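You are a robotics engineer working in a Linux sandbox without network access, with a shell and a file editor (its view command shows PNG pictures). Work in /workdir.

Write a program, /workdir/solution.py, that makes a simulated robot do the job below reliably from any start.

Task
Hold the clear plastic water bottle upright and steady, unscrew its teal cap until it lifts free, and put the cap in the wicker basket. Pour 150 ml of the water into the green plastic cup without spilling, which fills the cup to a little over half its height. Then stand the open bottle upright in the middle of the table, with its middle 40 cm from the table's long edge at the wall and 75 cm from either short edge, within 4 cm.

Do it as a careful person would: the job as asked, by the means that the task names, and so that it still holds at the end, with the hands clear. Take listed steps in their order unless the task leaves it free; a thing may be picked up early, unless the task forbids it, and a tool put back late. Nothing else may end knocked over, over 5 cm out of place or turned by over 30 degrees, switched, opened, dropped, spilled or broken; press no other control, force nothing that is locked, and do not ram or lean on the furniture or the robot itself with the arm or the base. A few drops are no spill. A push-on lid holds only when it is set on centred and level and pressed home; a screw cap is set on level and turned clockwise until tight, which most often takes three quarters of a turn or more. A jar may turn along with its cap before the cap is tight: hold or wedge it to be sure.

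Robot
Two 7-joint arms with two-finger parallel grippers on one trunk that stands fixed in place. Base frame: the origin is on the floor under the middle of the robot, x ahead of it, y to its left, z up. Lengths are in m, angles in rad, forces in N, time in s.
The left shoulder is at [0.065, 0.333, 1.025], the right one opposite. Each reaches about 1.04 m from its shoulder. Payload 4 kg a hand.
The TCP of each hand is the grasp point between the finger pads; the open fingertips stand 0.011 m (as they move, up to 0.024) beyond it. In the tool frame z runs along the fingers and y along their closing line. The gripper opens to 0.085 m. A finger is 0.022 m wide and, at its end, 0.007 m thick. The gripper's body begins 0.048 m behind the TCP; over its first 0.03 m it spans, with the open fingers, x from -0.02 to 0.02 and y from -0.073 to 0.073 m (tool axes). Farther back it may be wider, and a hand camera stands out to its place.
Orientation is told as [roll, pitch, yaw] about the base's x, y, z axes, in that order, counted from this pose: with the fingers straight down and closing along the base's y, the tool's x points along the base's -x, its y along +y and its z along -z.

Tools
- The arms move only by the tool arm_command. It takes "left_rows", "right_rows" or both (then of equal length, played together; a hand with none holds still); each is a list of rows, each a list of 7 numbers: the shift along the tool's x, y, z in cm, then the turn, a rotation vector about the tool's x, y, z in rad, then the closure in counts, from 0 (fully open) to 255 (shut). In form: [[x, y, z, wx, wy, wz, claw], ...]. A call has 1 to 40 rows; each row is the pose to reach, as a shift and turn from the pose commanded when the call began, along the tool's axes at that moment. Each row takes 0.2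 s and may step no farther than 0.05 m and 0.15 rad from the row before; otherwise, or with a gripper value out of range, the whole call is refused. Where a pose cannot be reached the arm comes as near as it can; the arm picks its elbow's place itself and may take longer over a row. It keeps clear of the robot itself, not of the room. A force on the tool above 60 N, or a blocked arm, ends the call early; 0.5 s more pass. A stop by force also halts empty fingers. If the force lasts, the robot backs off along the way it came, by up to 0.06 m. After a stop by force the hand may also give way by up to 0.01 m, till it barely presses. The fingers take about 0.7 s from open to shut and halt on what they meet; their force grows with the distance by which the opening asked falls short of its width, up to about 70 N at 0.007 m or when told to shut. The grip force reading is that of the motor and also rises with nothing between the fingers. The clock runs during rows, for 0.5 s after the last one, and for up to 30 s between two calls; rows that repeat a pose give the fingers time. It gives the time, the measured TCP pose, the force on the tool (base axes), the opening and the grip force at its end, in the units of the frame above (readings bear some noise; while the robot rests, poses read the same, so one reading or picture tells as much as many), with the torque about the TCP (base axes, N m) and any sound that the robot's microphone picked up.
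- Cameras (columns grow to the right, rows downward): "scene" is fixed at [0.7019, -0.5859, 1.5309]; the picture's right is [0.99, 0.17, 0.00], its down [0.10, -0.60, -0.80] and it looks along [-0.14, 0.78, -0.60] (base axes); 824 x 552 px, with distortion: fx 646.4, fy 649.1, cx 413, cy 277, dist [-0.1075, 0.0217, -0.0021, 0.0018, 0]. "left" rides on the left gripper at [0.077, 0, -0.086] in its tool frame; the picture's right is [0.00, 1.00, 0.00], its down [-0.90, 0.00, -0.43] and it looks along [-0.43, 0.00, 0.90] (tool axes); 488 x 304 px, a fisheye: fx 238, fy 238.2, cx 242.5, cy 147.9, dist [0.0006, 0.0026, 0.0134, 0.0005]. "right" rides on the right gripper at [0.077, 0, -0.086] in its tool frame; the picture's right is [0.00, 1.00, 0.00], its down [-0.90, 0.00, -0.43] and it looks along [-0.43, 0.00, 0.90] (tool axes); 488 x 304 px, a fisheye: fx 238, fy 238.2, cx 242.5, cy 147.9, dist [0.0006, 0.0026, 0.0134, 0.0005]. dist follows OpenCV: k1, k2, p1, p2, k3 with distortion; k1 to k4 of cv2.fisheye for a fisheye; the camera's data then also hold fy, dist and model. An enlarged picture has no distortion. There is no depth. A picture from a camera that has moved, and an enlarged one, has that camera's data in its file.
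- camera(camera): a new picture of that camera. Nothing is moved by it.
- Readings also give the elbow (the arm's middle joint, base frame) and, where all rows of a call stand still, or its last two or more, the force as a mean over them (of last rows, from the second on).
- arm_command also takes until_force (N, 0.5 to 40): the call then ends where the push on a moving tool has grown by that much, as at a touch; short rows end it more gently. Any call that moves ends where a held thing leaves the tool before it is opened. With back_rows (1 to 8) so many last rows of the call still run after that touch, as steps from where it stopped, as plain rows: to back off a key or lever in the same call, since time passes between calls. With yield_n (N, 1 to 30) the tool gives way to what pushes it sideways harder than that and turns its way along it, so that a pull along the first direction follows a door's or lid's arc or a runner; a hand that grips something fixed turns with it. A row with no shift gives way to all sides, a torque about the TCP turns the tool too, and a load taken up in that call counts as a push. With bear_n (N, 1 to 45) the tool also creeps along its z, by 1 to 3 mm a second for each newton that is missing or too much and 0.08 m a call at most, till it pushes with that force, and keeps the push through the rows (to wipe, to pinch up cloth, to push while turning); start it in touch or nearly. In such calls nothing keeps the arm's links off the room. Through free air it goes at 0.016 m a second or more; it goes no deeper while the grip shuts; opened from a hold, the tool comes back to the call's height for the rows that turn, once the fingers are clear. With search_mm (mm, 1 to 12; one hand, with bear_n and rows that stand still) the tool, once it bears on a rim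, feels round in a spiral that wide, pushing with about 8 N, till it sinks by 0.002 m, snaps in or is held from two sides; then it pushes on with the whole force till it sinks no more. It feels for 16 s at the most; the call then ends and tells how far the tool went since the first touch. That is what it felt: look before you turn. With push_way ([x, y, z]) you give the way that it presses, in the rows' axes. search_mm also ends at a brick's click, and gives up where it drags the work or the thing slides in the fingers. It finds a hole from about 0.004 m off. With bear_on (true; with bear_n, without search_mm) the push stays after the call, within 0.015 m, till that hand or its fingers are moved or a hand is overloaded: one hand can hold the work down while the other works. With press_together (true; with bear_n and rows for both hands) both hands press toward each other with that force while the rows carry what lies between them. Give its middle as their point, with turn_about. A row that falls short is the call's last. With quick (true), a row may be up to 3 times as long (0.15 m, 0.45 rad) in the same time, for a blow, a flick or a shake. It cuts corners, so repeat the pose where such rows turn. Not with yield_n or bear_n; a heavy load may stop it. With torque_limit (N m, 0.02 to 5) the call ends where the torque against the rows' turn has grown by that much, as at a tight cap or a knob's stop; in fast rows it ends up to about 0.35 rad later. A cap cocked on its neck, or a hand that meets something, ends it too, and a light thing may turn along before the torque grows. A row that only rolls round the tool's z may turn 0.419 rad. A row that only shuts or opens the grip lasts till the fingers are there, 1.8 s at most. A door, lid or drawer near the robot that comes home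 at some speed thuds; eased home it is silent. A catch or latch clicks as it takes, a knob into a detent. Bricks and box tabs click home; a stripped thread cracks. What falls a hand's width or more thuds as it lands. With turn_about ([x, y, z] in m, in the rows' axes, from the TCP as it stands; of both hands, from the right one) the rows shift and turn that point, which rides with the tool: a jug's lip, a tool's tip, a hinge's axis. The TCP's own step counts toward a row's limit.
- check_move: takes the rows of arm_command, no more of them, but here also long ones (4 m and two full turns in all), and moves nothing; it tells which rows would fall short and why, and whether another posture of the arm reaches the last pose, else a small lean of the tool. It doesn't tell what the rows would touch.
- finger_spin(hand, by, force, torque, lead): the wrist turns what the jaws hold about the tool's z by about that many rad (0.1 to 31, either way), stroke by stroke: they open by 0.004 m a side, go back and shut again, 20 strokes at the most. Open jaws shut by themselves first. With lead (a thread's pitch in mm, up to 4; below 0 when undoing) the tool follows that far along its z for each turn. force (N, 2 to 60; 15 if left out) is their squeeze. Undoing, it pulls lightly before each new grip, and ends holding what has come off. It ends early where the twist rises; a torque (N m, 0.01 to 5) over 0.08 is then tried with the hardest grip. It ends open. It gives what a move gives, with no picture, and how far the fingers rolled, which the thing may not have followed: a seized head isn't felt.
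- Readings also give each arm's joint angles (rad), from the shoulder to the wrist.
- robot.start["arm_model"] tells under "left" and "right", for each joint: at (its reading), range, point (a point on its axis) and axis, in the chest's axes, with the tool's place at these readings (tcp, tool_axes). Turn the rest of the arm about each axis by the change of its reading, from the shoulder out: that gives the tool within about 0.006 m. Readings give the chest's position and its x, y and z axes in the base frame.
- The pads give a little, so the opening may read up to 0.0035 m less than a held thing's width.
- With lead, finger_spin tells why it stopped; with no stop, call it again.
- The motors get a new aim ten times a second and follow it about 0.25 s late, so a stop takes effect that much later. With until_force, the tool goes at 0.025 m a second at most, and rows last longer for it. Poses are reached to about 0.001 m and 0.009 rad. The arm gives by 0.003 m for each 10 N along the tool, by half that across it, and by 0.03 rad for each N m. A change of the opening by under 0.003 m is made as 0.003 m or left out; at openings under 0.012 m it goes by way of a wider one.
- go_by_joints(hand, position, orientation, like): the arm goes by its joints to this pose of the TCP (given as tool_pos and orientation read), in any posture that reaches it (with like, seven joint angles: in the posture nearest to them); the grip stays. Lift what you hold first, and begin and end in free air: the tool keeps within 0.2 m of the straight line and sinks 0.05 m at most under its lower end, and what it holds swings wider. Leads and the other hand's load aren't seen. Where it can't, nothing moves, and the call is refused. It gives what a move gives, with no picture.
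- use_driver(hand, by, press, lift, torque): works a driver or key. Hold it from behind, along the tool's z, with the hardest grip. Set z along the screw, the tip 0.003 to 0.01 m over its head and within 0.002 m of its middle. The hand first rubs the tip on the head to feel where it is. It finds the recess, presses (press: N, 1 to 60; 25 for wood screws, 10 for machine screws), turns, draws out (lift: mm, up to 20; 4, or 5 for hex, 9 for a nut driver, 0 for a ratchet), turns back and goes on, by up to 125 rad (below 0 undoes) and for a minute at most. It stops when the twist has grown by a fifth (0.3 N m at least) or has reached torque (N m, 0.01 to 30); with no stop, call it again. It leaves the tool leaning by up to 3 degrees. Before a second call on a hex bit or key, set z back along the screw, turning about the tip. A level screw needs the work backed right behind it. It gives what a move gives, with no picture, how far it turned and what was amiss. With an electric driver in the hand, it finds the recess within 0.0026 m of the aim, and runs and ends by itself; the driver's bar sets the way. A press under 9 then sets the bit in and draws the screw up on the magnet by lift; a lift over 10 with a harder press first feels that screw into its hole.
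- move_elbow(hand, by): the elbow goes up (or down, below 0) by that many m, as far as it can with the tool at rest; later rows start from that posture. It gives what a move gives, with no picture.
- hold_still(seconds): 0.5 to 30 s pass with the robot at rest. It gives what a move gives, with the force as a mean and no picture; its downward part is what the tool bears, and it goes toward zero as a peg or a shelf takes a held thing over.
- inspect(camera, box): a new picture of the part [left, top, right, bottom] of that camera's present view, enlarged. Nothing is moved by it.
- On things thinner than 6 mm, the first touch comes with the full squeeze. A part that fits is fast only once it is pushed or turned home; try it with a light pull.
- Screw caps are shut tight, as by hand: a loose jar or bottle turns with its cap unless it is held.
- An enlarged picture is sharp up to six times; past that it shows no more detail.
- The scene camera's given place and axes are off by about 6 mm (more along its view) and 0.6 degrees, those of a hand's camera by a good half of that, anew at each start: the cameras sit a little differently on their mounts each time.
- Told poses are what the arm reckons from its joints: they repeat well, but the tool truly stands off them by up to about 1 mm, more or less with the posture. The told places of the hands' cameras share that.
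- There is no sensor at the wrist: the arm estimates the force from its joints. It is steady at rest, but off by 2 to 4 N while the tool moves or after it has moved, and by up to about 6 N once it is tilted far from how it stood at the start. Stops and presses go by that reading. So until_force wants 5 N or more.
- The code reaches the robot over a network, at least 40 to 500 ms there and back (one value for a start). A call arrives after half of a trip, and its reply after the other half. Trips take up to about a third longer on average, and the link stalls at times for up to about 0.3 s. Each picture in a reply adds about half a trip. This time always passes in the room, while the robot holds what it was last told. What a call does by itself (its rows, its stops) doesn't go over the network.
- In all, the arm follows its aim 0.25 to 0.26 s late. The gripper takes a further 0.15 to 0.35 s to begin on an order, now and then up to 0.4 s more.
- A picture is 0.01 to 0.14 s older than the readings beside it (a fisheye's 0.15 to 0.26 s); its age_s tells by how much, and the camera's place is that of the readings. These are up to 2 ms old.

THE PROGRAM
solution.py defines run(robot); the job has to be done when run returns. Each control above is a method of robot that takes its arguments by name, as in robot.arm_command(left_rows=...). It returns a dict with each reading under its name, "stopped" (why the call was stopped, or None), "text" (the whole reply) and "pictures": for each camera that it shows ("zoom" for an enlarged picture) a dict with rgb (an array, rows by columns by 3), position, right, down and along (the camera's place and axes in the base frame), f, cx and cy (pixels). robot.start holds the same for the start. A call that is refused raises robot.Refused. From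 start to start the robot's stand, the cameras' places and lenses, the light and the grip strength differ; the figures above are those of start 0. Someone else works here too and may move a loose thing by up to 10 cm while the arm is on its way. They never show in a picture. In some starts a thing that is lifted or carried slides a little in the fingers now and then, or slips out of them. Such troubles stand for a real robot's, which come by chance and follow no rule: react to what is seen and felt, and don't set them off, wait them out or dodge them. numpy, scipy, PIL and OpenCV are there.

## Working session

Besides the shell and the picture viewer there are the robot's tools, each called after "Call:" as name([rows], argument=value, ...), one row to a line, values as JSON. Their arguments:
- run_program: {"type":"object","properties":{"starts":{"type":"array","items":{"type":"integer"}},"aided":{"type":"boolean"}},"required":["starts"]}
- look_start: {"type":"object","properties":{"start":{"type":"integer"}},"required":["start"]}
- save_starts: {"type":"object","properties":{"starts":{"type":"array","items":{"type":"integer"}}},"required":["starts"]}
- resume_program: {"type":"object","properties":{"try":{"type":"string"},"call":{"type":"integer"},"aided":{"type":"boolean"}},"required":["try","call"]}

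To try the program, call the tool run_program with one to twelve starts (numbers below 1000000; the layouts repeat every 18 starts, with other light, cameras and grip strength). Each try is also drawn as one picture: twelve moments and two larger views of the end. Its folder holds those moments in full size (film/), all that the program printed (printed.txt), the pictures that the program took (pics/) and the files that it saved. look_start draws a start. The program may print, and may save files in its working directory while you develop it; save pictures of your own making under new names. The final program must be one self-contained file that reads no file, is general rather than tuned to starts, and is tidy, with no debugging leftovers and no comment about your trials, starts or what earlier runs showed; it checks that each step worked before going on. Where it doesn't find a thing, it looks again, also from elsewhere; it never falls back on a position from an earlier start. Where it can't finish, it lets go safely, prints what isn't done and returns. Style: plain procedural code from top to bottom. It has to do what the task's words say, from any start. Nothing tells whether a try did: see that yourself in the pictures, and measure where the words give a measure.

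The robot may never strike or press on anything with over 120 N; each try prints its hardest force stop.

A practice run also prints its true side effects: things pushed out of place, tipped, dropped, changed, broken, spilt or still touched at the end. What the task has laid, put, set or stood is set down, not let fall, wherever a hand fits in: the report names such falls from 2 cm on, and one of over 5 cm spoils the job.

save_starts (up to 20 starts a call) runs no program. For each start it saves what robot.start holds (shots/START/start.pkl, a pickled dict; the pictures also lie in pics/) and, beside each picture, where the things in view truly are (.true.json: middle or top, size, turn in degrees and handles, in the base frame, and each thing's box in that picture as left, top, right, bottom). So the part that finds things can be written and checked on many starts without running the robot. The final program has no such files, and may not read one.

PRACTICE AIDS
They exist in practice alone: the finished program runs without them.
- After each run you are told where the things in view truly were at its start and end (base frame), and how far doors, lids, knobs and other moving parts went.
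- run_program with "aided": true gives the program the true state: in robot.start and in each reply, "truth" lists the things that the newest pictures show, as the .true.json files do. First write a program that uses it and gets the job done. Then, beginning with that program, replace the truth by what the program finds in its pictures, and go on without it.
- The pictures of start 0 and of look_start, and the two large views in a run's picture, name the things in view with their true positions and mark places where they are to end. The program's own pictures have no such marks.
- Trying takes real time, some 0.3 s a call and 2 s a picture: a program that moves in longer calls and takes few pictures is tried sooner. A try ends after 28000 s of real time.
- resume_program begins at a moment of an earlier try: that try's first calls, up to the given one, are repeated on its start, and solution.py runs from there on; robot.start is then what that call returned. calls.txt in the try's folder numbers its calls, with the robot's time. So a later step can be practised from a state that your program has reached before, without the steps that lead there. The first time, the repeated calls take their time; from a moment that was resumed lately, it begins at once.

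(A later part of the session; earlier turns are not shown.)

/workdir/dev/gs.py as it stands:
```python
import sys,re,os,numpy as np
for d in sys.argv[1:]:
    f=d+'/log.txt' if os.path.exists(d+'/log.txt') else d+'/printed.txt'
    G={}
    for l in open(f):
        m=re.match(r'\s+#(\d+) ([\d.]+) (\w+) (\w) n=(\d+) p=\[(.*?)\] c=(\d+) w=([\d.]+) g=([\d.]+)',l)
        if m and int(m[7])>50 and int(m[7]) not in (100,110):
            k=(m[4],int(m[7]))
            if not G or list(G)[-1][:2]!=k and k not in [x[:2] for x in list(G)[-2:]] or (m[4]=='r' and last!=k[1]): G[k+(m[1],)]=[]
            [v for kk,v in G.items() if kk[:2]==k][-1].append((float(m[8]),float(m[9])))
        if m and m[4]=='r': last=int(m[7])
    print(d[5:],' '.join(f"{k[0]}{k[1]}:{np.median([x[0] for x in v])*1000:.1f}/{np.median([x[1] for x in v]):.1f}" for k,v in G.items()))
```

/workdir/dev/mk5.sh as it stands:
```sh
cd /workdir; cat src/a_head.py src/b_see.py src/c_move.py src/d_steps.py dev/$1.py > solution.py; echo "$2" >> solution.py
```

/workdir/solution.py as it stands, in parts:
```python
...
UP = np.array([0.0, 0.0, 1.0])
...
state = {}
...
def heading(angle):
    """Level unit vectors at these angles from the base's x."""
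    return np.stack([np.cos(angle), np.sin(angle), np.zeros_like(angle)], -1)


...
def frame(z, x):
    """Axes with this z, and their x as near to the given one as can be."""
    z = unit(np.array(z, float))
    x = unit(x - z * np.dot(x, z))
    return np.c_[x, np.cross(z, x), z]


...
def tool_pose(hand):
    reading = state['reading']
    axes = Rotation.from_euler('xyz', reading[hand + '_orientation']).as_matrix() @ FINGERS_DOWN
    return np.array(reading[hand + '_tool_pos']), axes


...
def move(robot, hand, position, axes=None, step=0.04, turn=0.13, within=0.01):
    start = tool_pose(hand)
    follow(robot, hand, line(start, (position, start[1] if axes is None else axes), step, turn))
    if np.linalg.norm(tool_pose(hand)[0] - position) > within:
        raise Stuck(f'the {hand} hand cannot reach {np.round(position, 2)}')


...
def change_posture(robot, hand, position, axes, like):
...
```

Call:
run_program(starts=[6,9,13,18,1,3], aided=true)

```text
start 6: the program ran to its end; ended at 80 s after 53 calls; force stops 0; side effects: none; picture: runs/042_start6/film.png
truly, at the start (base frame, m): water bottle middle [0.67, 0.12, 0.906], turned -90.0 degrees; plastic cup middle [0.67, -0.08, 0.84], turned -90.0 degrees; wooden table top [0.85, 0.15, 0.79], turned -90.0 degrees; bottle cap middle [0.67, 0.12, 1.018], turned -90.0 degrees
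truly, at the end (base frame, m): water bottle middle [0.678, 0.145, 0.906], turned -70.0 degrees; plastic cup middle [0.67, -0.08, 0.84], turned -90.0 degrees; wooden table top [0.85, 0.15, 0.79], turned -90.0 degrees; bottle cap middle [0.678, 0.145, 1.018], turned -70.0 degrees; wicker basket middle [0.65, 0.4, 0.845], turned 0.0 degrees; nail brush middle [0.95, 0.47, 0.807], turned -20.0 degrees; lotion bottle middle [1.085, 0.302, 0.877], turned -90.0 degrees; powder bottle middle [1.111, 0.176, 0.863], turned -87.0 degrees; bottle cap middle [1.111, 0.176, 0.94], turned -87.0 degrees; lotion bottle middle [1.109, 0.057, 0.884], turned -88.0 degrees; flip lid middle [1.085, 0.302, 0.969], turned to -0.0 degrees (shut 0.0, open 150.0); bottle cap middle [1.109, 0.057, 0.975], turned -88.0 degrees
truly, parts that move: flip lid turns from 0 (shut) to 150 (open) degrees: -0 at the start, -0 to -0 on the way, -0 at the end
0:3.7/8(+1) 3:3.7/6(+2) -3:4.0/8(+1) 6:4.0/9(+1) -6:3.7/14(+0) 9:4.5/10(+2) -9:4.5/12(+1) 12:4.5/13(+2) -12:4.5/13(+1) 15:4.5/13(+1) 15:4.8/13(+0) 15:4.5/13(+2) 6:4.0/9(+2) 9:4.5/11(+2) 12:4.5/13(+1) 0:3.7/8(+1)

start 9: the program ran to its end; ended at 92 s after 53 calls; force stops 0; side effects: none; picture: runs/042_start9/film.png
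truly, at the start (base frame, m): water bottle middle [0.62, 0.07, 0.906], turned -90.0 degrees; plastic cup middle [0.62, -0.13, 0.84], turned -90.0 degrees; wooden table top [0.8, 0.1, 0.79], turned -90.0 degrees; bottle cap middle [0.62, 0.07, 1.018], turned -90.0 degrees; wicker basket middle [0.6, 0.35, 0.845], turned 0.0 degrees
truly, at the end (base frame, m): water bottle middle [0.625, 0.101, 0.906], turned -68.0 degrees; plastic cup middle [0.62, -0.13, 0.84], turned -90.0 degrees; wooden table top [0.8, 0.1, 0.79], turned -90.0 degrees; bottle cap middle [0.625, 0.101, 1.018], turned -68.0 degrees; wicker basket middle [0.6, 0.35, 0.845], turned 0.0 degrees; nail brush middle [0.9, 0.42, 0.807], turned -20.0 degrees; lotion bottle middle [1.035, 0.252, 0.877], turned -90.0 degrees; powder bottle middle [1.061, 0.126, 0.863], turned -87.0 degrees; bottle cap middle [1.061, 0.126, 0.94], turned -87.0 degrees; flip lid middle [1.035, 0.252, 0.969], turned to -0.0 degrees (shut 0.0, open 150.0); lotion bottle middle [1.059, 0.007, 0.884], turned -88.0 degrees
truly, parts that move: flip lid turns from 0 (shut) to 150 (open) degrees: -0 at the start, -0 to -0 on the way, -0 at the end
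0:3.6/8(+1) 3:3.6/7(+3) -3:3.9/9(+0) 6:3.9/9(+2) -6:3.9/13(+1) 9:4.4/11(+2) -9:4.4/12(+0) 12:4.4/12(+1) -12:4.4/13(+2) 15:4.8/13(+1) 15:4.4/13(+2) 15:4.4/13(+1) 6:3.9/9(+2) 9:3.9/13(+1) 12:3.9/15(+2) 0:2.7/9(+1)

start 13: the program ran to its end; ended at 31 s after 13 calls; force stops 0; side effects: water bottle broken; picture: runs/042_start13/film.png
truly, at the start (base frame, m): water bottle middle [0.62, 0.07, 0.906], turned -90.0 degrees; plastic cup middle [0.62, -0.13, 0.84], turned -90.0 degrees; wooden table top [0.8, 0.1, 0.79], turned -90.0 degrees; bottle cap middle [0.62, 0.07, 1.018], turned -90.0 degrees
truly, at the end (base frame, m): water bottle middle [0.621, 0.078, 0.906], turned -86.0 degrees; plastic cup middle [0.62, -0.13, 0.84], turned -90.0 degrees; wooden table top [0.8, 0.1, 0.79], turned -90.0 degrees; bottle cap middle [0.621, 0.078, 1.018], turned -86.0 degrees; wicker basket middle [0.6, 0.35, 0.845], turned 0.0 degrees; lotion bottle middle [1.059, 0.007, 0.884], turned -88.0 degrees; powder bottle middle [1.061, 0.126, 0.863], turned -87.0 degrees; bottle cap middle [1.061, 0.126, 0.94], turned -87.0 degrees; nail brush middle [0.9, 0.42, 0.807], turned -20.0 degrees
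0:3.6/8(+2) 3:3.6/8(+2) -3:3.2/0CRACKS(+0)

start 18: the program ran to its end; ended at 55 s after 28 calls; force stops 0; side effects: water bottle broken; picture: runs/042_start18/film.png
truly, at the start (base frame, m): water bottle middle [0.67, 0.12, 0.906], turned -90.0 degrees; plastic cup middle [0.67, -0.08, 0.84], turned -90.0 degrees; wooden table top [0.85, 0.15, 0.79], turned -90.0 degrees; bottle cap middle [0.67, 0.12, 1.018], turned -90.0 degrees
truly, at the end (base frame, m): water bottle middle [0.674, 0.126, 0.906], turned -84.0 degrees; plastic cup middle [0.67, -0.08, 0.84], turned -90.0 degrees; wooden table top [0.85, 0.15, 0.79], turned -90.0 degrees; bottle cap middle [0.674, 0.126, 1.018], turned -84.0 degrees; wicker basket middle [0.65, 0.4, 0.845], turned 0.0 degrees; lotion bottle middle [1.109, 0.057, 0.884], turned -88.0 degrees; powder bottle middle [1.111, 0.176, 0.863], turned -87.0 degrees; bottle cap middle [1.111, 0.176, 0.94], turned -87.0 degrees; lotion bottle middle [1.085, 0.302, 0.877], turned -90.0 degrees; nail brush middle [0.95, 0.47, 0.807], turned -20.0 degrees
0:3.6/8(+1) 3:3.6/8(+2) -3:3.6/9(+0) 6:4.0/10(+1) -6:4.0/11(+0) 9:4.0/12(+2) -9:3.6/16(+0) 12:2.8/0CRACKS(+1)

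start 1: the program ran to its end; ended at 44 s after 22 calls; force stops 0; side effects: water bottle broken; water bottle is still touched; picture: runs/042_start1/film.png
truly, at the start (base frame, m): water bottle middle [0.62, 0.07, 0.906], turned -90.0 degrees; plastic cup middle [0.62, -0.13, 0.84], turned -90.0 degrees; wooden table top [0.8, 0.1, 0.79], turned -90.0 degrees; bottle cap middle [0.62, 0.07, 1.018], turned -90.0 degrees; wicker basket middle [0.6, 0.35, 0.845], turned 0.0 degrees
truly, at the end (base frame, m): water bottle middle [0.622, 0.08, 0.906], turned -83.0 degrees; plastic cup middle [0.62, -0.13, 0.84], turned -90.0 degrees; wooden table top [0.8, 0.1, 0.79], turned -90.0 degrees; bottle cap middle [0.622, 0.08, 1.018], turned -83.0 degrees; wicker basket middle [0.6, 0.35, 0.845], turned 0.0 degrees; powder bottle middle [1.061, 0.126, 0.863], turned -87.0 degrees; lotion bottle middle [1.059, 0.007, 0.884], turned -88.0 degrees; bottle cap middle [1.061, 0.126, 0.94], turned -87.0 degrees; nail brush middle [0.9, 0.42, 0.807], turned -20.0 degrees; lotion bottle middle [1.035, 0.252, 0.877], turned -90.0 degrees
0:3.6/8(+1) 3:3.6/7(+2) -3:4.0/8(+1) 6:4.0/9(+1) -6:3.3/2S(+0) 9:2.9/0CRACKS(+1)

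start 3: the program ran to its end; ended at 46 s after 22 calls; force stops 0; side effects: water bottle broken; picture: runs/042_start3/film.png
truly, at the start (base frame, m): water bottle middle [0.67, 0.12, 0.906], turned -90.0 degrees; plastic cup middle [0.67, -0.08, 0.84], turned -90.0 degrees; wooden table top [0.85, 0.15, 0.79], turned -90.0 degrees; bottle cap middle [0.67, 0.12, 1.018], turned -90.0 degrees
truly, at the end (base frame, m): water bottle middle [0.672, 0.129, 0.906], turned -85.0 degrees; plastic cup middle [0.67, -0.08, 0.84], turned -90.0 degrees; wooden table top [0.85, 0.15, 0.79], turned -90.0 degrees; bottle cap middle [0.672, 0.129, 1.018], turned -85.0 degrees; wicker basket middle [0.65, 0.4, 0.845], turned 0.0 degrees; powder bottle middle [1.111, 0.176, 0.863], turned -87.0 degrees; lotion bottle middle [1.109, 0.057, 0.884], turned -88.0 degrees; bottle cap middle [1.111, 0.176, 0.94], turned -87.0 degrees; nail brush middle [0.95, 0.47, 0.807], turned -20.0 degrees; lotion bottle middle [1.085, 0.302, 0.877], turned -90.0 degrees
0:3.6/7(+1) 3:3.6/7(+1) -3:4.0/9(+1) 6:4.0/10(+1) -6:4.0/10(+1) 9:2.0/0CRACKS(+0)
```

```bash
cd /workdir; cat > dev/x11.py <<'EOF'

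def run(robot):
    T = {t['name']: t for t in robot.start['truth']}
    b = np.array(T['plastic cup']['centre']); b[2] = 0.79
    state.update(claw={'left': 0, 'right': 0}, mount={}, table=np.array([0.85, 0.1, 0.79]), reading=robot.start)
    along = heading(0.3); axes = frame(along, UP)
    move(robot, 'left', tool_pose('left')[0] + [0, 0.2, 0.05], within=0.2)
    change_posture(robot, 'right', [0.49, 0.0, 0.79 + 0.37], frame(heading(0.2), UP), like=[0.6, 0.4, -0.4, 2.4, -0.6, -1.4, 0.3])
    move(robot, 'right', b - 0.07 * along + 0.3 * UP, axes, within=0.1)
    move(robot, 'right', b - 0.07 * along + Z * UP, axes, within=0.1)
    move(robot, 'right', b + Z * UP, axes, step=0.015)
    def fmt(r):
        t = state.get('t', 0); state['t'] = r['time_s']
        return f"{r['right_gripper_width'] * 1000 - 60:.1f}/{r['right_gripper_force']:.0f}[{r['time_s'] - t:.1f}]" + ('S' if r['stopped'] else '')
    for c in CS:
        out = []
        for i in range(N):
            fmt(robot.arm_command(right_rows=[[-0.15, 0, 0, 0, 0, 0, 0]]))
            a = fmt(robot.arm_command(right_rows=[[0.15, 0, 0, 0, 0, 0, c]]))
            out.append(a + '>' + fmt(robot.hold_still(seconds=1.0)).split('[')[0])
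        print(c, f'{85.2 - c / 3 - 60:.1f}:', ' '.join(out))
EOF
sh dev/mk5.sh x11 "Z=0.075; N=4; CS=[44,46,47,48,49,50,51,52,53,54,56,58,61]"; python3 -m py_compile solution.py && echo ok
```

```text
ok
```

Call:
run_program(starts=[18,12,15], aided=true)

```text
start 18: the program ran to its end; ended at 258 s after 161 calls; force stops 0; side effects: beaker is still touched; picture: runs/043_start18/film.png
truly, at the start (base frame, m): water bottle middle [0.67, 0.12, 0.906], turned -90.0 degrees; plastic cup middle [0.67, -0.08, 0.84], turned -90.0 degrees; wooden table top [0.85, 0.15, 0.79], turned -90.0 degrees; bottle cap middle [0.67, 0.12, 1.018], turned -90.0 degrees
truly, at the end (base frame, m): water bottle middle [0.67, 0.12, 0.906], turned -90.0 degrees; plastic cup middle [0.679, -0.078, 0.84], turned -93.0 degrees; wooden table top [0.85, 0.15, 0.79], turned -90.0 degrees; bottle cap middle [0.67, 0.12, 1.018], turned -90.0 degrees; wet wipe middle [0.701, -0.395, 0.826], its own corners [[0.641, -0.368, 0.816], [0.762, -0.383, 0.816], [0.766, -0.347, 0.827], [0.654, -0.357, 0.831]], 47% lying open; wet wipes pack middle [0.697, -0.408, 0.812], turned -7.0 degrees; wipes lid middle [0.689, -0.471, 0.845], turned to 163.2 degrees (shut 0.0, open 172.0); lotion bottle middle [1.106, -0.059, 0.884], turned -102.0 degrees
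truly, parts that move: wipes lid turns from 0 (shut) to 172 (open) degrees: 163.2 at the start, 163.2 to 163.2 on the way, 163.2 at the end
44 10.5: 10.9/2[1.4]>10.9/1 10.9/2[1.4]>10.9/1 10.9/1[1.4]>10.9/2 10.9/2[1.5]>10.9/2
46 9.9: 10.9/2[1.4]>10.9/2 10.9/1[1.5]>10.9/2 10.9/1[1.5]>10.9/2 10.9/2[1.5]>10.9/1
47 9.5: 10.9/6[1.5]>10.9/6 10.5/2[1.5]>10.5/2 10.5/6[1.4]>10.5/5 10.5/2[1.4]>10.5/2
48 9.2: 10.5/6[1.4]>10.5/6 10.5/7[1.4]>10.5/7 10.5/7[1.5]>10.5/7 10.5/8[1.4]>10.5/7
49 8.9: 10.5/18[1.4]>10.5/19 10.5/18[1.4]>10.5/19 10.5/18[1.4]>10.5/18 10.5/18[1.5]>10.5/18
50 8.5: 10.5/20[1.5]>10.5/21 10.5/20[1.5]>10.5/20 10.5/20[1.4]>10.5/20 10.5/20[1.4]>10.5/21
51 8.2: 10.5/20[1.4]>10.5/20 10.5/19[1.4]>10.5/20 10.5/18[1.4]>10.5/17 10.5/19[1.5]>10.5/19
52 7.9: 10.5/19[1.5]>10.5/19 10.5/20[1.4]>10.5/19 10.5/20[1.4]>10.5/21 10.5/20[1.4]>10.5/19
53 7.5: 10.5/22[1.4]>10.5/22 10.5/22[1.4]>10.5/21 10.5/17[1.4]>10.5/22 10.5/22[1.4]>10.5/21
54 7.2: 10.5/32[1.4]>10.5/32 10.5/32[1.4]>10.5/33 10.5/27[1.4]>10.5/27 10.9/32[1.5]>10.9/32
56 6.5: 10.9/37[1.4]>10.9/37 10.9/26[1.4]>10.9/37 10.9/40[1.4]>10.9/41 10.9/42[1.4]>10.9/42
58 5.9: 10.9/47[1.4]>10.9/47 10.9/54[1.4]>10.9/46 11.2/54[1.6]>11.2/46 11.2/54[1.4]>11.2/46
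61 4.9: 11.2/59[1.5]>11.2/58 11.2/59[1.4]>11.2/59 11.2/66[1.5]>11.2/64 11.2/67[1.5]>11.2/66

start 12: the program ran to its end; ended at 282 s after 161 calls; force stops 0; side effects: beaker is still touched; picture: runs/043_start12/film.png
truly, at the start (base frame, m): water bottle middle [0.67, 0.07, 0.906], turned -90.0 degrees; plastic cup middle [0.67, -0.13, 0.84], turned -90.0 degrees; wooden table top [0.85, 0.1, 0.79], turned -90.0 degrees; bottle cap middle [0.67, 0.07, 1.018], turned -90.0 degrees; wicker basket middle [0.65, 0.35, 0.845], turned 0.0 degrees
truly, at the end (base frame, m): water bottle middle [0.67, 0.07, 0.906], turned -90.0 degrees; plastic cup middle [0.681, -0.128, 0.84], turned -92.0 degrees; wooden table top [0.85, 0.1, 0.79], turned -90.0 degrees; bottle cap middle [0.67, 0.07, 1.018], turned -90.0 degrees; wet wipe middle [0.701, -0.445, 0.826], its own corners [[0.641, -0.418, 0.816], [0.762, -0.432, 0.816], [0.766, -0.397, 0.827], [0.654, -0.407, 0.831]], 47% lying open; wet wipes pack middle [0.697, -0.458, 0.812], turned -7.0 degrees; wipes lid middle [0.689, -0.521, 0.845], turned to 163.2 degrees (shut 0.0, open 172.0); lotion bottle middle [1.106, -0.109, 0.884], turned -102.0 degrees
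truly, parts that move: wipes lid turns from 0 (shut) to 172 (open) degrees: 163.2 at the start, 163.2 to 163.2 on the way, 163.2 at the end
44 10.5: 10.5/1[1.6]>10.5/0 10.5/1[1.5]>10.5/1 10.5/1[1.6]>10.5/1 10.5/0[1.6]>10.5/1
46 9.9: 10.5/1[1.6]>10.5/0 10.5/1[1.6]>10.5/1 10.5/0[1.6]>10.5/1 10.5/1[1.6]>10.5/0
47 9.5: 10.5/5[1.6]>10.5/5 10.5/1[1.7]>10.5/1 10.5/5[1.5]>10.5/4 10.5/2[1.6]>10.5/2
48 9.2: 10.5/5[1.7]>10.5/5 10.5/6[1.6]>10.5/6 10.5/4[1.5]>10.5/4 10.5/6[1.7]>10.5/6
49 8.9: 10.5/64[1.6]>18.8/0 10.5/50[1.6]>10.5/7 10.5/55[1.5]>10.5/35 10.5/51[1.7]>10.5/64
50 8.5: 10.5/17[1.5]>10.5/17 10.5/18[1.6]>10.5/18 10.5/16[1.5]>10.5/16 10.5/17[1.7]>10.5/16
51 8.2: 10.5/17[1.5]>10.5/18 10.5/17[1.5]>10.5/17 10.5/17[1.5]>10.5/17 10.5/18[1.6]>10.5/17
52 7.9: 10.5/16[1.5]>10.5/17 10.5/17[1.5]>10.5/18 10.5/17[1.6]>10.5/17 10.5/17[1.5]>10.5/18
53 7.5: 10.5/19[1.5]>10.5/19 10.5/19[1.5]>10.5/20 10.7/16[1.6]>10.7/19 10.5/16[1.6]>10.5/19
54 7.2: 10.5/23[1.5]>10.5/24 10.7/24[1.6]>10.7/24 10.7/23[1.6]>10.7/23 10.7/23[1.5]>10.7/23
56 6.5: 10.7/33[1.6]>10.7/32 10.7/32[1.6]>10.7/32 10.7/24[1.6]>10.7/32 10.7/32[1.6]>10.7/32
58 5.9: 10.7/42[1.6]>10.7/42 11.3/41[1.6]>11.3/41 11.3/42[1.5]>11.3/42 10.7/37[1.6]>10.7/37
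61 4.9: 10.7/50[1.6]>10.7/40 10.7/48[1.6]>10.7/40 10.7/47[1.5]>10.7/40 10.7/48[1.5]>10.7/41

start 15: the program crashed; ended at 18 s after 4 calls; force stops 0; side effects: none; picture: runs/043_start15/film.png
truly, at the start (base frame, m): water bottle middle [0.62, 0.07, 0.906], turned -90.0 degrees; plastic cup middle [0.62, -0.13, 0.84], turned -90.0 degrees; wooden table top [0.8, 0.1, 0.79], turned -90.0 degrees; bottle cap middle [0.62, 0.07, 1.018], turned -90.0 degrees; wicker basket middle [0.6, 0.35, 0.845], turned 0.0 degrees
truly, at the end (base frame, m): water bottle middle [0.62, 0.07, 0.906], turned -90.0 degrees; plastic cup middle [0.62, -0.13, 0.84], turned -90.0 degrees; wooden table top [0.8, 0.1, 0.79], turned -90.0 degrees; bottle cap middle [0.62, 0.07, 1.018], turned -90.0 degrees; wicker basket middle [0.6, 0.35, 0.845], turned 0.0 degrees; wet wipe middle [0.651, -0.445, 0.826], its own corners [[0.591, -0.418, 0.816], [0.712, -0.433, 0.816], [0.716, -0.397, 0.827], [0.604, -0.407, 0.831]], 47% lying open
Traceback (most recent call last):
  File "solution.py", line 863, in run
    move(robot, 'right', b - 0.07 * along + Z * UP, axes, within=0.1)
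    ~~~~^^^^^^^^^^^^^^^^^^^^^^^^^^^^^^^^^^^^^^^^^^^^^^^^^^^^^^^^^^^^^
  File "solution.py", line 356, in move
    raise Stuck(f'the {hand} hand cannot reach {np.round(position, 2)}')
<run_path>.Stuck: the right hand cannot reach [ 0.55 -0.15  0.86]
```

```bash
cd /workdir; for s in 12 18; do echo == $s; grep -n -i -B8 -A2 'crack' runs/019_start$s/log.txt | cut -c1-330 | sed -e 's/q=\[[^]]*\]//' -e 's/cap=[^]]*\]//' | head -24; done; python3 dev/gs.py runs/019_start* 2>/dev/null | head -40
```

```text
== 12
17-  #9 fit_label -> (array([0.6662, 0.0741, 0.7938]), np.float32(0.061762203)) cpu=0.04
18-  #10 30.3 arm r n=4 p=[0.5983, 0.0557, 0.8927] c=0 w=0.0853 g=0.0 F=[0.9, -1.0, -1.1] Mz=-0.08  B=[0.67, 0.07, 0.906] tilt=0 yaw=-90.0 inR=[14.  5. 73.]   
19-  #11 find_bottle -> [0.6662 0.0741 0.7938] cpu=0.03
20-  #11 fit_label -> (array([0.6679, 0.0742, 0.7915]), np.float32(0.10140399)) cpu=0.06
21-  #12 32.2 arm r n=2 p=[0.61, 0.0588, 0.8923] c=0 w=0.0853 g=0.1 F=[0.7, -2.6, -1.9] Mz=0.22  B=[0.67, 0.07, 0.906] tilt=0 yaw=-90.0 inR=[14.  5. 61.]   
22-  #13 34.3 arm r n=6 p=[0.6679, 0.0736, 0.8919] c=0 w=0.0853 g=0.1 F=[2.1, -1.7, -1.2] Mz=0.15  B=[0.67, 0.07, 0.906] tilt=0 yaw=-90.0 inR=[14.  4.  1.]   
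23-  #14 fit_label -> (array([0.6681, 0.0737, 0.7918]), np.float32(0.08672003)) cpu=0.07
24-  #15 36.0 arm r n=1 p=[0.6675, 0.0739, 0.8921] c=0 w=0.0853 g=0.1 F=[2.1, -0.8, -0.9] Mz=0.08  B=[0.67, 0.07, 0.906] tilt=0 yaw=-90.0 inR=[14.  4.  1.]   
25:  #16 38.4 arm r n=2 p=[0.6678, 0.0737, 0.8911] c=78 w=0.0597 g=0.0 F=[1.65, -1.31, -0.04] Mz=-0.16  B=[0.672, 0.074, 0.906] tilt=0 yaw=-89.0 inR=[15.  1.  4.]  ['heard: crack'] stopped in row 2 (right hand): the held thing left the tool; the commanded 
== 18
27-  #17 37.5 arm r n=2 p=[0.6696, 0.1193, 0.9091] c=78 w=0.0608 g=12.5 F=[2.3, -2.6, -3.8] Mz=0.47  B=[0.671, 0.119, 0.925] tilt=0 yaw=-90.0 inR=[16.  1.  1.]   
28-  #18 39.0 arm r n=4 p=[0.6091, 0.1388, 0.9111] c=78 w=0.0608 g=12.4 F=[4.9, -4.4, -4.1] Mz=0.74  B=[0.61, 0.138, 0.927] tilt=0 yaw=-90.0 inR=[16.  1.  1.]   
29->> set_bottle_down
30-  #19 41.4 arm r n=14 p=[0.6095, 0.1394, 0.893] c=78 w=0.0608 g=12.1 F=[4.5, -1.9, -3.6] Mz=0.36  B=[0.611, 0.139, 0.909] tilt=0 yaw=-90.0 inR=[16.  1.  1.]   stopped in row 8 (right hand): the force on the tool changed by as much as 
31->> take_bottle
32-  #20 43.3 arm r n=2 p=[0.6096, 0.1394, 0.893] c=0 w=0.0852 g=0.2 F=[3.91, -1.96, -0.86] Mz=0.4  B=[0.612, 0.139, 0.906] tilt=0 yaw=-90.0 inR=[13.  1.  2.]   
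33-  #21 fit_label -> (array([0.6133, 0.1384, 0.7891]), np.float32(0.078982726)) cpu=0.05
34-  #22 44.6 arm r n=1 p=[0.6134, 0.1377, 0.8902] c=0 w=0.0852 g=0.0 F=[4.0, 0.0, -0.6] Mz=0.19  B=[0.612, 0.139, 0.906] tilt=0 yaw=-90.0 inR=[16. -2. -1.]   
35:  #23 47.2 arm r n=2 p=[0.6131, 0.1381, 0.8901] c=78 w=0.0595 g=0.0 F=[3.76, -1.18, 1.01] Mz=0.56  B=[0.613, 0.138, 0.906] tilt=0 yaw=-91.0 inR=[16.  0. -0.]  ['heard: crack'] stopped in row 2 (right hand): the held thing left the tool; the commanded 
019_start10 r78:61.9/17.9 r78:61.9/18.5 l255:32.4/64.6
019_start11 r78:62.1/16.6 r78:62.1/17.0 l255:32.4/59.8
019_start12 r78:59.7/0.0
019_start13 r78:60.8/15.8 r78:60.4/10.4 l255:32.4/70.7
019_start14 r78:62.1/18.7 r78:62.1/18.1 l255:32.4/66.6
019_start15 r78:61.2/19.4 r78:61.6/17.0 l255:32.4/59.8
019_start16 r78:62.2/18.2 r78:62.2/18.0 l255:32.6/64.7
019_start17 r78:62.0/16.9 r78:61.6/20.5 l255:32.3/58.7
019_start18 r78:60.8/12.2 r78:59.5/0.0
019_start7 r78:62.1/18.0 r78:62.1/18.0 l255:32.4/71.2
019_start8 r78:62.0/16.1 r78:62.0/15.6 l255:32.4/60.7
019_start9 r78:62.1/17.7 r78:62.1/17.6 l255:32.5/61.7
```

```bash
cd /workdir; cat > dev/x7.py <<'EOF'

def run(robot):
    s = [1]
    def go(claws, w=0.15):
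        s[0] = -s[0]
        rows = [[s[0] * w * ((i + 1) if len(claws) < 3 else (i % 2 + 1) * (1 if i % 2 == 0 else 0)), 0, 0, 0, 0, 0, c] for i, c in enumerate(claws)]
        r = robot.arm_command(right_rows=rows, left_rows=rows)
        t = state.get('t', 0); state['t'] = r['time_s']
        return f"{r['right_gripper_width'] * 1000 - 60:.1f},{r['left_gripper_width'] * 1000 - 60:.1f}", r['time_s'] - t
    for pre, claws in PLAN:
        o = []
        for i in range(N):
            go([0]); p = go([pre, pre], 0)[0] if pre else ''
            a, dt = go(claws)
            b = go([claws[-1]] * 2, 0)[0]
            o.append(a + ('' if a == b else '>' + b) + f'[{dt:.1f}]')
        print(pre, p, claws, ' '.join(o))
EOF
sh dev/mk5.sh x7 "N=2; PLAN=[(56,[74]),(56,[74,62]),(56,[74,68]),(56,[74,74,62]),(56,[74,74,68]),(56,[74,74,74,68]),(56,[74,50]),(56,[90,56]),(0,[74,72]),(0,[74,70]),(0,[74,74,72]),(0,[74,74,70]),(0,[74,74,74,70]),(0,[74,74,74,74,70]),(0,[80,74,68]),(0,[90,80,70]),(0,[90,60]),(0,[90,90,60])]"; python3 -m py_compile solution.py && echo ok
```

```text
ok
```

Call:
run_program(starts=[18,2], aided=true)

```text
start 18: the program ran to its end; ended at 183 s after 124 calls; force stops 0; side effects: none; picture: runs/044_start18/film.png
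truly, at the start (base frame, m): water bottle middle [0.67, 0.12, 0.906], turned -90.0 degrees; plastic cup middle [0.67, -0.08, 0.84], turned -90.0 degrees; wooden table top [0.85, 0.15, 0.79], turned -90.0 degrees; bottle cap middle [0.67, 0.12, 1.018], turned -90.0 degrees
truly, at the end (base frame, m): water bottle middle [0.67, 0.12, 0.906], turned -90.0 degrees; plastic cup middle [0.67, -0.08, 0.84], turned -90.0 degrees; wooden table top [0.85, 0.15, 0.79], turned -90.0 degrees; bottle cap middle [0.67, 0.12, 1.018], turned -90.0 degrees; wicker basket middle [0.65, 0.4, 0.845], turned 0.0 degrees
56 6.4,6.4 [74] 0.5,0.5[1.4] 0.5,0.5[1.4]
56 6.4,6.4 [74, 62] 4.4,4.7[1.7] 4.0,4.0[1.7]
56 6.0,6.0 [74, 68] 2.0,2.0[1.7] 2.0,2.0[1.7]
56 6.0,7.2 [74, 74, 62] 4.0,5.3[1.8] 4.4,4.0[1.8]
56 6.4,6.0 [74, 74, 68] 3.2,3.2[2.1] 3.2,2.8[2.0]
56 6.4,6.4 [74, 74, 74, 68] 3.2,3.2[2.2] 3.2,3.2[2.0]
56 6.4,6.0 [74, 50] 8.8,8.0[1.8] 8.0,8.8>8.4,8.8[1.7]
56 6.0,6.4 [90, 56] 6.0,6.8[1.7] 6.8,12.4>6.8,6.4[1.6]
0  [74, 72] 0.8,1.2[1.6] 0.8,1.2[1.6]
0  [74, 70] 2.0,2.4[1.6] 2.0,2.4[1.6]
0  [74, 74, 72] 0.8,1.6[1.8] 0.8,1.6[1.8]
0  [74, 74, 70] 2.0,1.6[1.8] 2.0,2.4[1.9]
0  [74, 74, 74, 70] 0.1,2.4[2.0] 0.1,0.5[1.6]
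0  [74, 74, 74, 74, 70] 0.1,0.5[1.8] 0.1,0.5[1.7]
0  [80, 74, 68] 2.8,2.4[1.8] 2.4,2.4[1.8]
0  [90, 80, 70] 2.0,2.4[1.9] 2.0,2.0[1.9]
0  [90, 60] 4.7,4.7[1.6] 4.7,4.7[1.6]
0  [90, 90, 60] 5.7,4.7[1.8] 5.3,5.7[1.8]

start 2: the program ran to its end; ended at 157 s after 124 calls; force stops 0; side effects: none; picture: runs/044_start2/film.png
truly, at the start (base frame, m): water bottle middle [0.67, 0.07, 0.906], turned -90.0 degrees; plastic cup middle [0.67, -0.13, 0.84], turned -90.0 degrees; wooden table top [0.85, 0.1, 0.79], turned -90.0 degrees; bottle cap middle [0.67, 0.07, 1.018], turned -90.0 degrees; wicker basket middle [0.65, 0.35, 0.845], turned 0.0 degrees
truly, at the end (base frame, m): water bottle middle [0.67, 0.07, 0.906], turned -90.0 degrees; plastic cup middle [0.67, -0.13, 0.84], turned -90.0 degrees; wooden table top [0.85, 0.1, 0.79], turned -90.0 degrees; bottle cap middle [0.67, 0.07, 1.018], turned -90.0 degrees; wicker basket middle [0.65, 0.35, 0.845], turned 0.0 degrees
56 6.3,6.3 [74] 0.5,0.5[1.2] 0.5,0.5[1.3]
56 6.3,6.3 [74, 62] 4.5,4.5[1.5] 4.5,3.9[1.6]
56 6.0,6.0 [74, 68] 2.0,2.0[1.4] 2.0,2.0[1.5]
56 6.7,6.7 [74, 74, 62] 4.8,4.8[1.7] 4.8,4.8[1.7]
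56 6.7,6.7 [74, 74, 68] 0.8,0.8[1.1] 0.8,0.8[1.2]
56 6.7,6.7 [74, 74, 74, 68] 0.8,0.8[1.4] 0.8,0.8[1.3]
56 6.3,6.3 [74, 50] 8.5,8.8[1.6] 7.9,7.9[1.4]
56 6.7,6.3 [90, 56] 6.7,6.3[1.6] 7.3,6.7[1.4]
0  [74, 72] 1.1,0.8[1.4] 1.1,0.8[1.4]
0  [74, 70] 2.0,2.0[1.4] 2.0,2.0[1.4]
0  [74, 74, 72] 1.1,0.8[1.2] 1.1,0.8[1.1]
0  [74, 74, 70] 2.0,1.7[1.7] 1.7,2.3[1.6]
0  [74, 74, 74, 70] 0.5,0.5[1.4] 0.5,0.5[1.4]
0  [74, 74, 74, 74, 70] 0.5,0.5[1.6] 0.5,0.5[1.6]
0  [80, 74, 68] 2.3,2.0[1.7] 2.0,2.3[1.7]
0  [90, 80, 70] 1.7,1.7[1.2] 2.3,2.3[1.7]
0  [90, 60] 5.1,5.1[1.5] 5.1,5.1[1.5]
0  [90, 90, 60] 5.1,4.8[1.7] 5.1,5.7[1.7]
```

```bash
cd /workdir; ls; ls src dev runs | head -120; cat src/a_head.py src/build.sh
```

```text
__pycache__
dev
pics
runs
shots
solution.py
src
start0
dev:
bot.py
botlev.py
cal.py
cal2.py
cal3.py
col.py
counter
cupcal.py
cupcal2.py
e1.py
e2.py
e3.py
e4.py
e5.py
e6.py
e7.py
e8.py
e9.py
fing.py
go.py
gs.py
k2.py
k3.py
kin.py
lib0.py
mk3.sh
mk5.sh
mont.py
seq.py
summ.py
t1.py
t2.py
t3.py
tb.py
tr.py
tw.py
util.py
view.py
x1.py
x10.py
x11.py
x3.py
x4.py
x5.py
x6.py
x7.py
x8.py
x9.py

runs:
002_start0
003_start0
004_start0
005_start0
006_start0
007_start0
008_start0
009_start0
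010_start0
011_start1
011_start2
011_start3
012_start1
013_start0
014_start0
015_start0
016_start1
016_start2
016_start3
016_start4
016_start5
016_start6
017_start0
018_start3
019_start10
019_start11
019_start12
019_start13
019_start14
019_start15
019_start16
019_start17
019_start18
019_start7
019_start8
019_start9
020_start12
021_start12
022_start12
022_start13
022_start18
022_start4
023_start12
023_start13
023_start15
023_start18
023_start2
023_start4
024_start12
024_start13
024_start18
024_start2
025_start12
025_start13
025_start14
025_start15
025_start16
025_start18
025_start2
025_start4
025_start7
025_start9
026_start12
026_start13
026_start18
026_start2
027_start12
027_start13
027_start15
"""Open the water bottle, put its cap in the basket, pour 150 ml into the cup, stand the bottle mid-table.

The right hand holds the bottle from the side. The left hand surveys the table, unscrews the cap
and then watches the water line in the cup. Lengths are in m and places in the base frame; the
place of a standing thing is the middle of its foot.
"""
import warnings

import cv2
import numpy as np
from scipy.ndimage import map_coordinates
from scipy.optimize import least_squares
from scipy.spatial.transform import Rotation

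UP = np.array([0.0, 0.0, 1.0])
FINGERS_DOWN = np.diag([-1.0, 1.0, -1.0])
CAMERA_AT, CAMERA_PITCH = np.array([0.077, 0.0, -0.086]), 0.4457
SHOULDERS = {'left': np.array([0.065, 0.333, 1.025]), 'right': np.array([0.065, -0.333, 1.025])}
WRIST_TO_TCP = 0.31

TABLE_LENGTH, TABLE_DEPTH = 1.5, 0.8
BOTTLE_RADIUS, BANDS = 0.0335, ((0.072, 0.081), (0.117, 0.128))
RING_HEIGHT, RING_RADII, MOUTH_HEIGHT, MOUTH_RADIUS = 0.2165, (0.0125, 0.016), 0.233, 0.0125
CAP_TOP, CAP_RADIUS = 0.236, 0.016
CUP_HEIGHT, RIM_RADIUS, CUP_INNER_RADIUS, CUP_TAPER, CUP_DEPTH = 0.0995, 0.0361, 0.0352, 0.088, 0.0965
BASKET_HALF, BASKET_HEIGHT = np.array([0.17, 0.11]), 0.11

# Lowest and highest hue (degrees), saturation and value.
COLOURS = {'teal': ((168, 0.45, 30), (202, 2, 999)), 'green': ((75, 0.33, 4), (155, 2, 999)),
           'wood': ((22, 0.64, 35), (52, 2, 999)), 'wicker': ((18, 0.3, 12), (55, 0.64, 999)),
           'finger': ((-99, -1, -99), (999, 0.3, 55))}

GRIP_HEIGHT, BOTTLE_CLOSURE = 0.10, 68
WANTED_ML = 150

state = {}


class Stuck(Exception):
    """A step cannot be finished."""


class Slipped(Stuck):
    """What a hand held has left its fingers."""


# ---------------------------------------------------------------- geometry

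def unit(v):
    return v / np.linalg.norm(v, axis=-1, keepdims=True)


def heading(angle):
    """Level unit vectors at these angles from the base's x."""
    return np.stack([np.cos(angle), np.sin(angle), np.zeros_like(angle)], -1)


def turned(axis, angle):
    return Rotation.from_rotvec(axis * angle).as_matrix()


def frame(z, x):
    """Axes with this z, and their x as near to the given one as can be."""
    z = unit(np.array(z, float))
    x = unit(x - z * np.dot(x, z))
    return np.c_[x, np.cross(z, x), z]


def grid(*ranges):
    return np.stack(np.meshgrid(*ranges, indexing='ij'), -1).reshape(-1, len(ranges))


def apart(a, b):
    """Level distance."""
    return np.linalg.norm((a - b)[..., :2], axis=-1)


def tool_pose(hand):
    reading = state['reading']
    axes = Rotation.from_euler('xyz', reading[hand + '_orientation']).as_matrix() @ FINGERS_DOWN
    return np.array(reading[hand + '_tool_pos']), axes


def viewing_pose(eye, target, top):
    """Tool pose that puts its camera at eye, looking at target, with the picture's top towards top."""
    axes = frame(target - eye, top) @ turned(np.array([0.0, 1.0, 0.0]), CAMERA_PITCH)
    return eye - axes @ CAMERA_AT, axes


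cd /workdir/src
if [ "$1" = clean ]; then cat a_head.py b_see.py c_move.py d_steps.py > ../solution.py; else cat a_head.py b_see.py c_move.py d_steps.py z_debug.py > ../solution.py; fi
python3 -m py_compile ../solution.py && echo built
```

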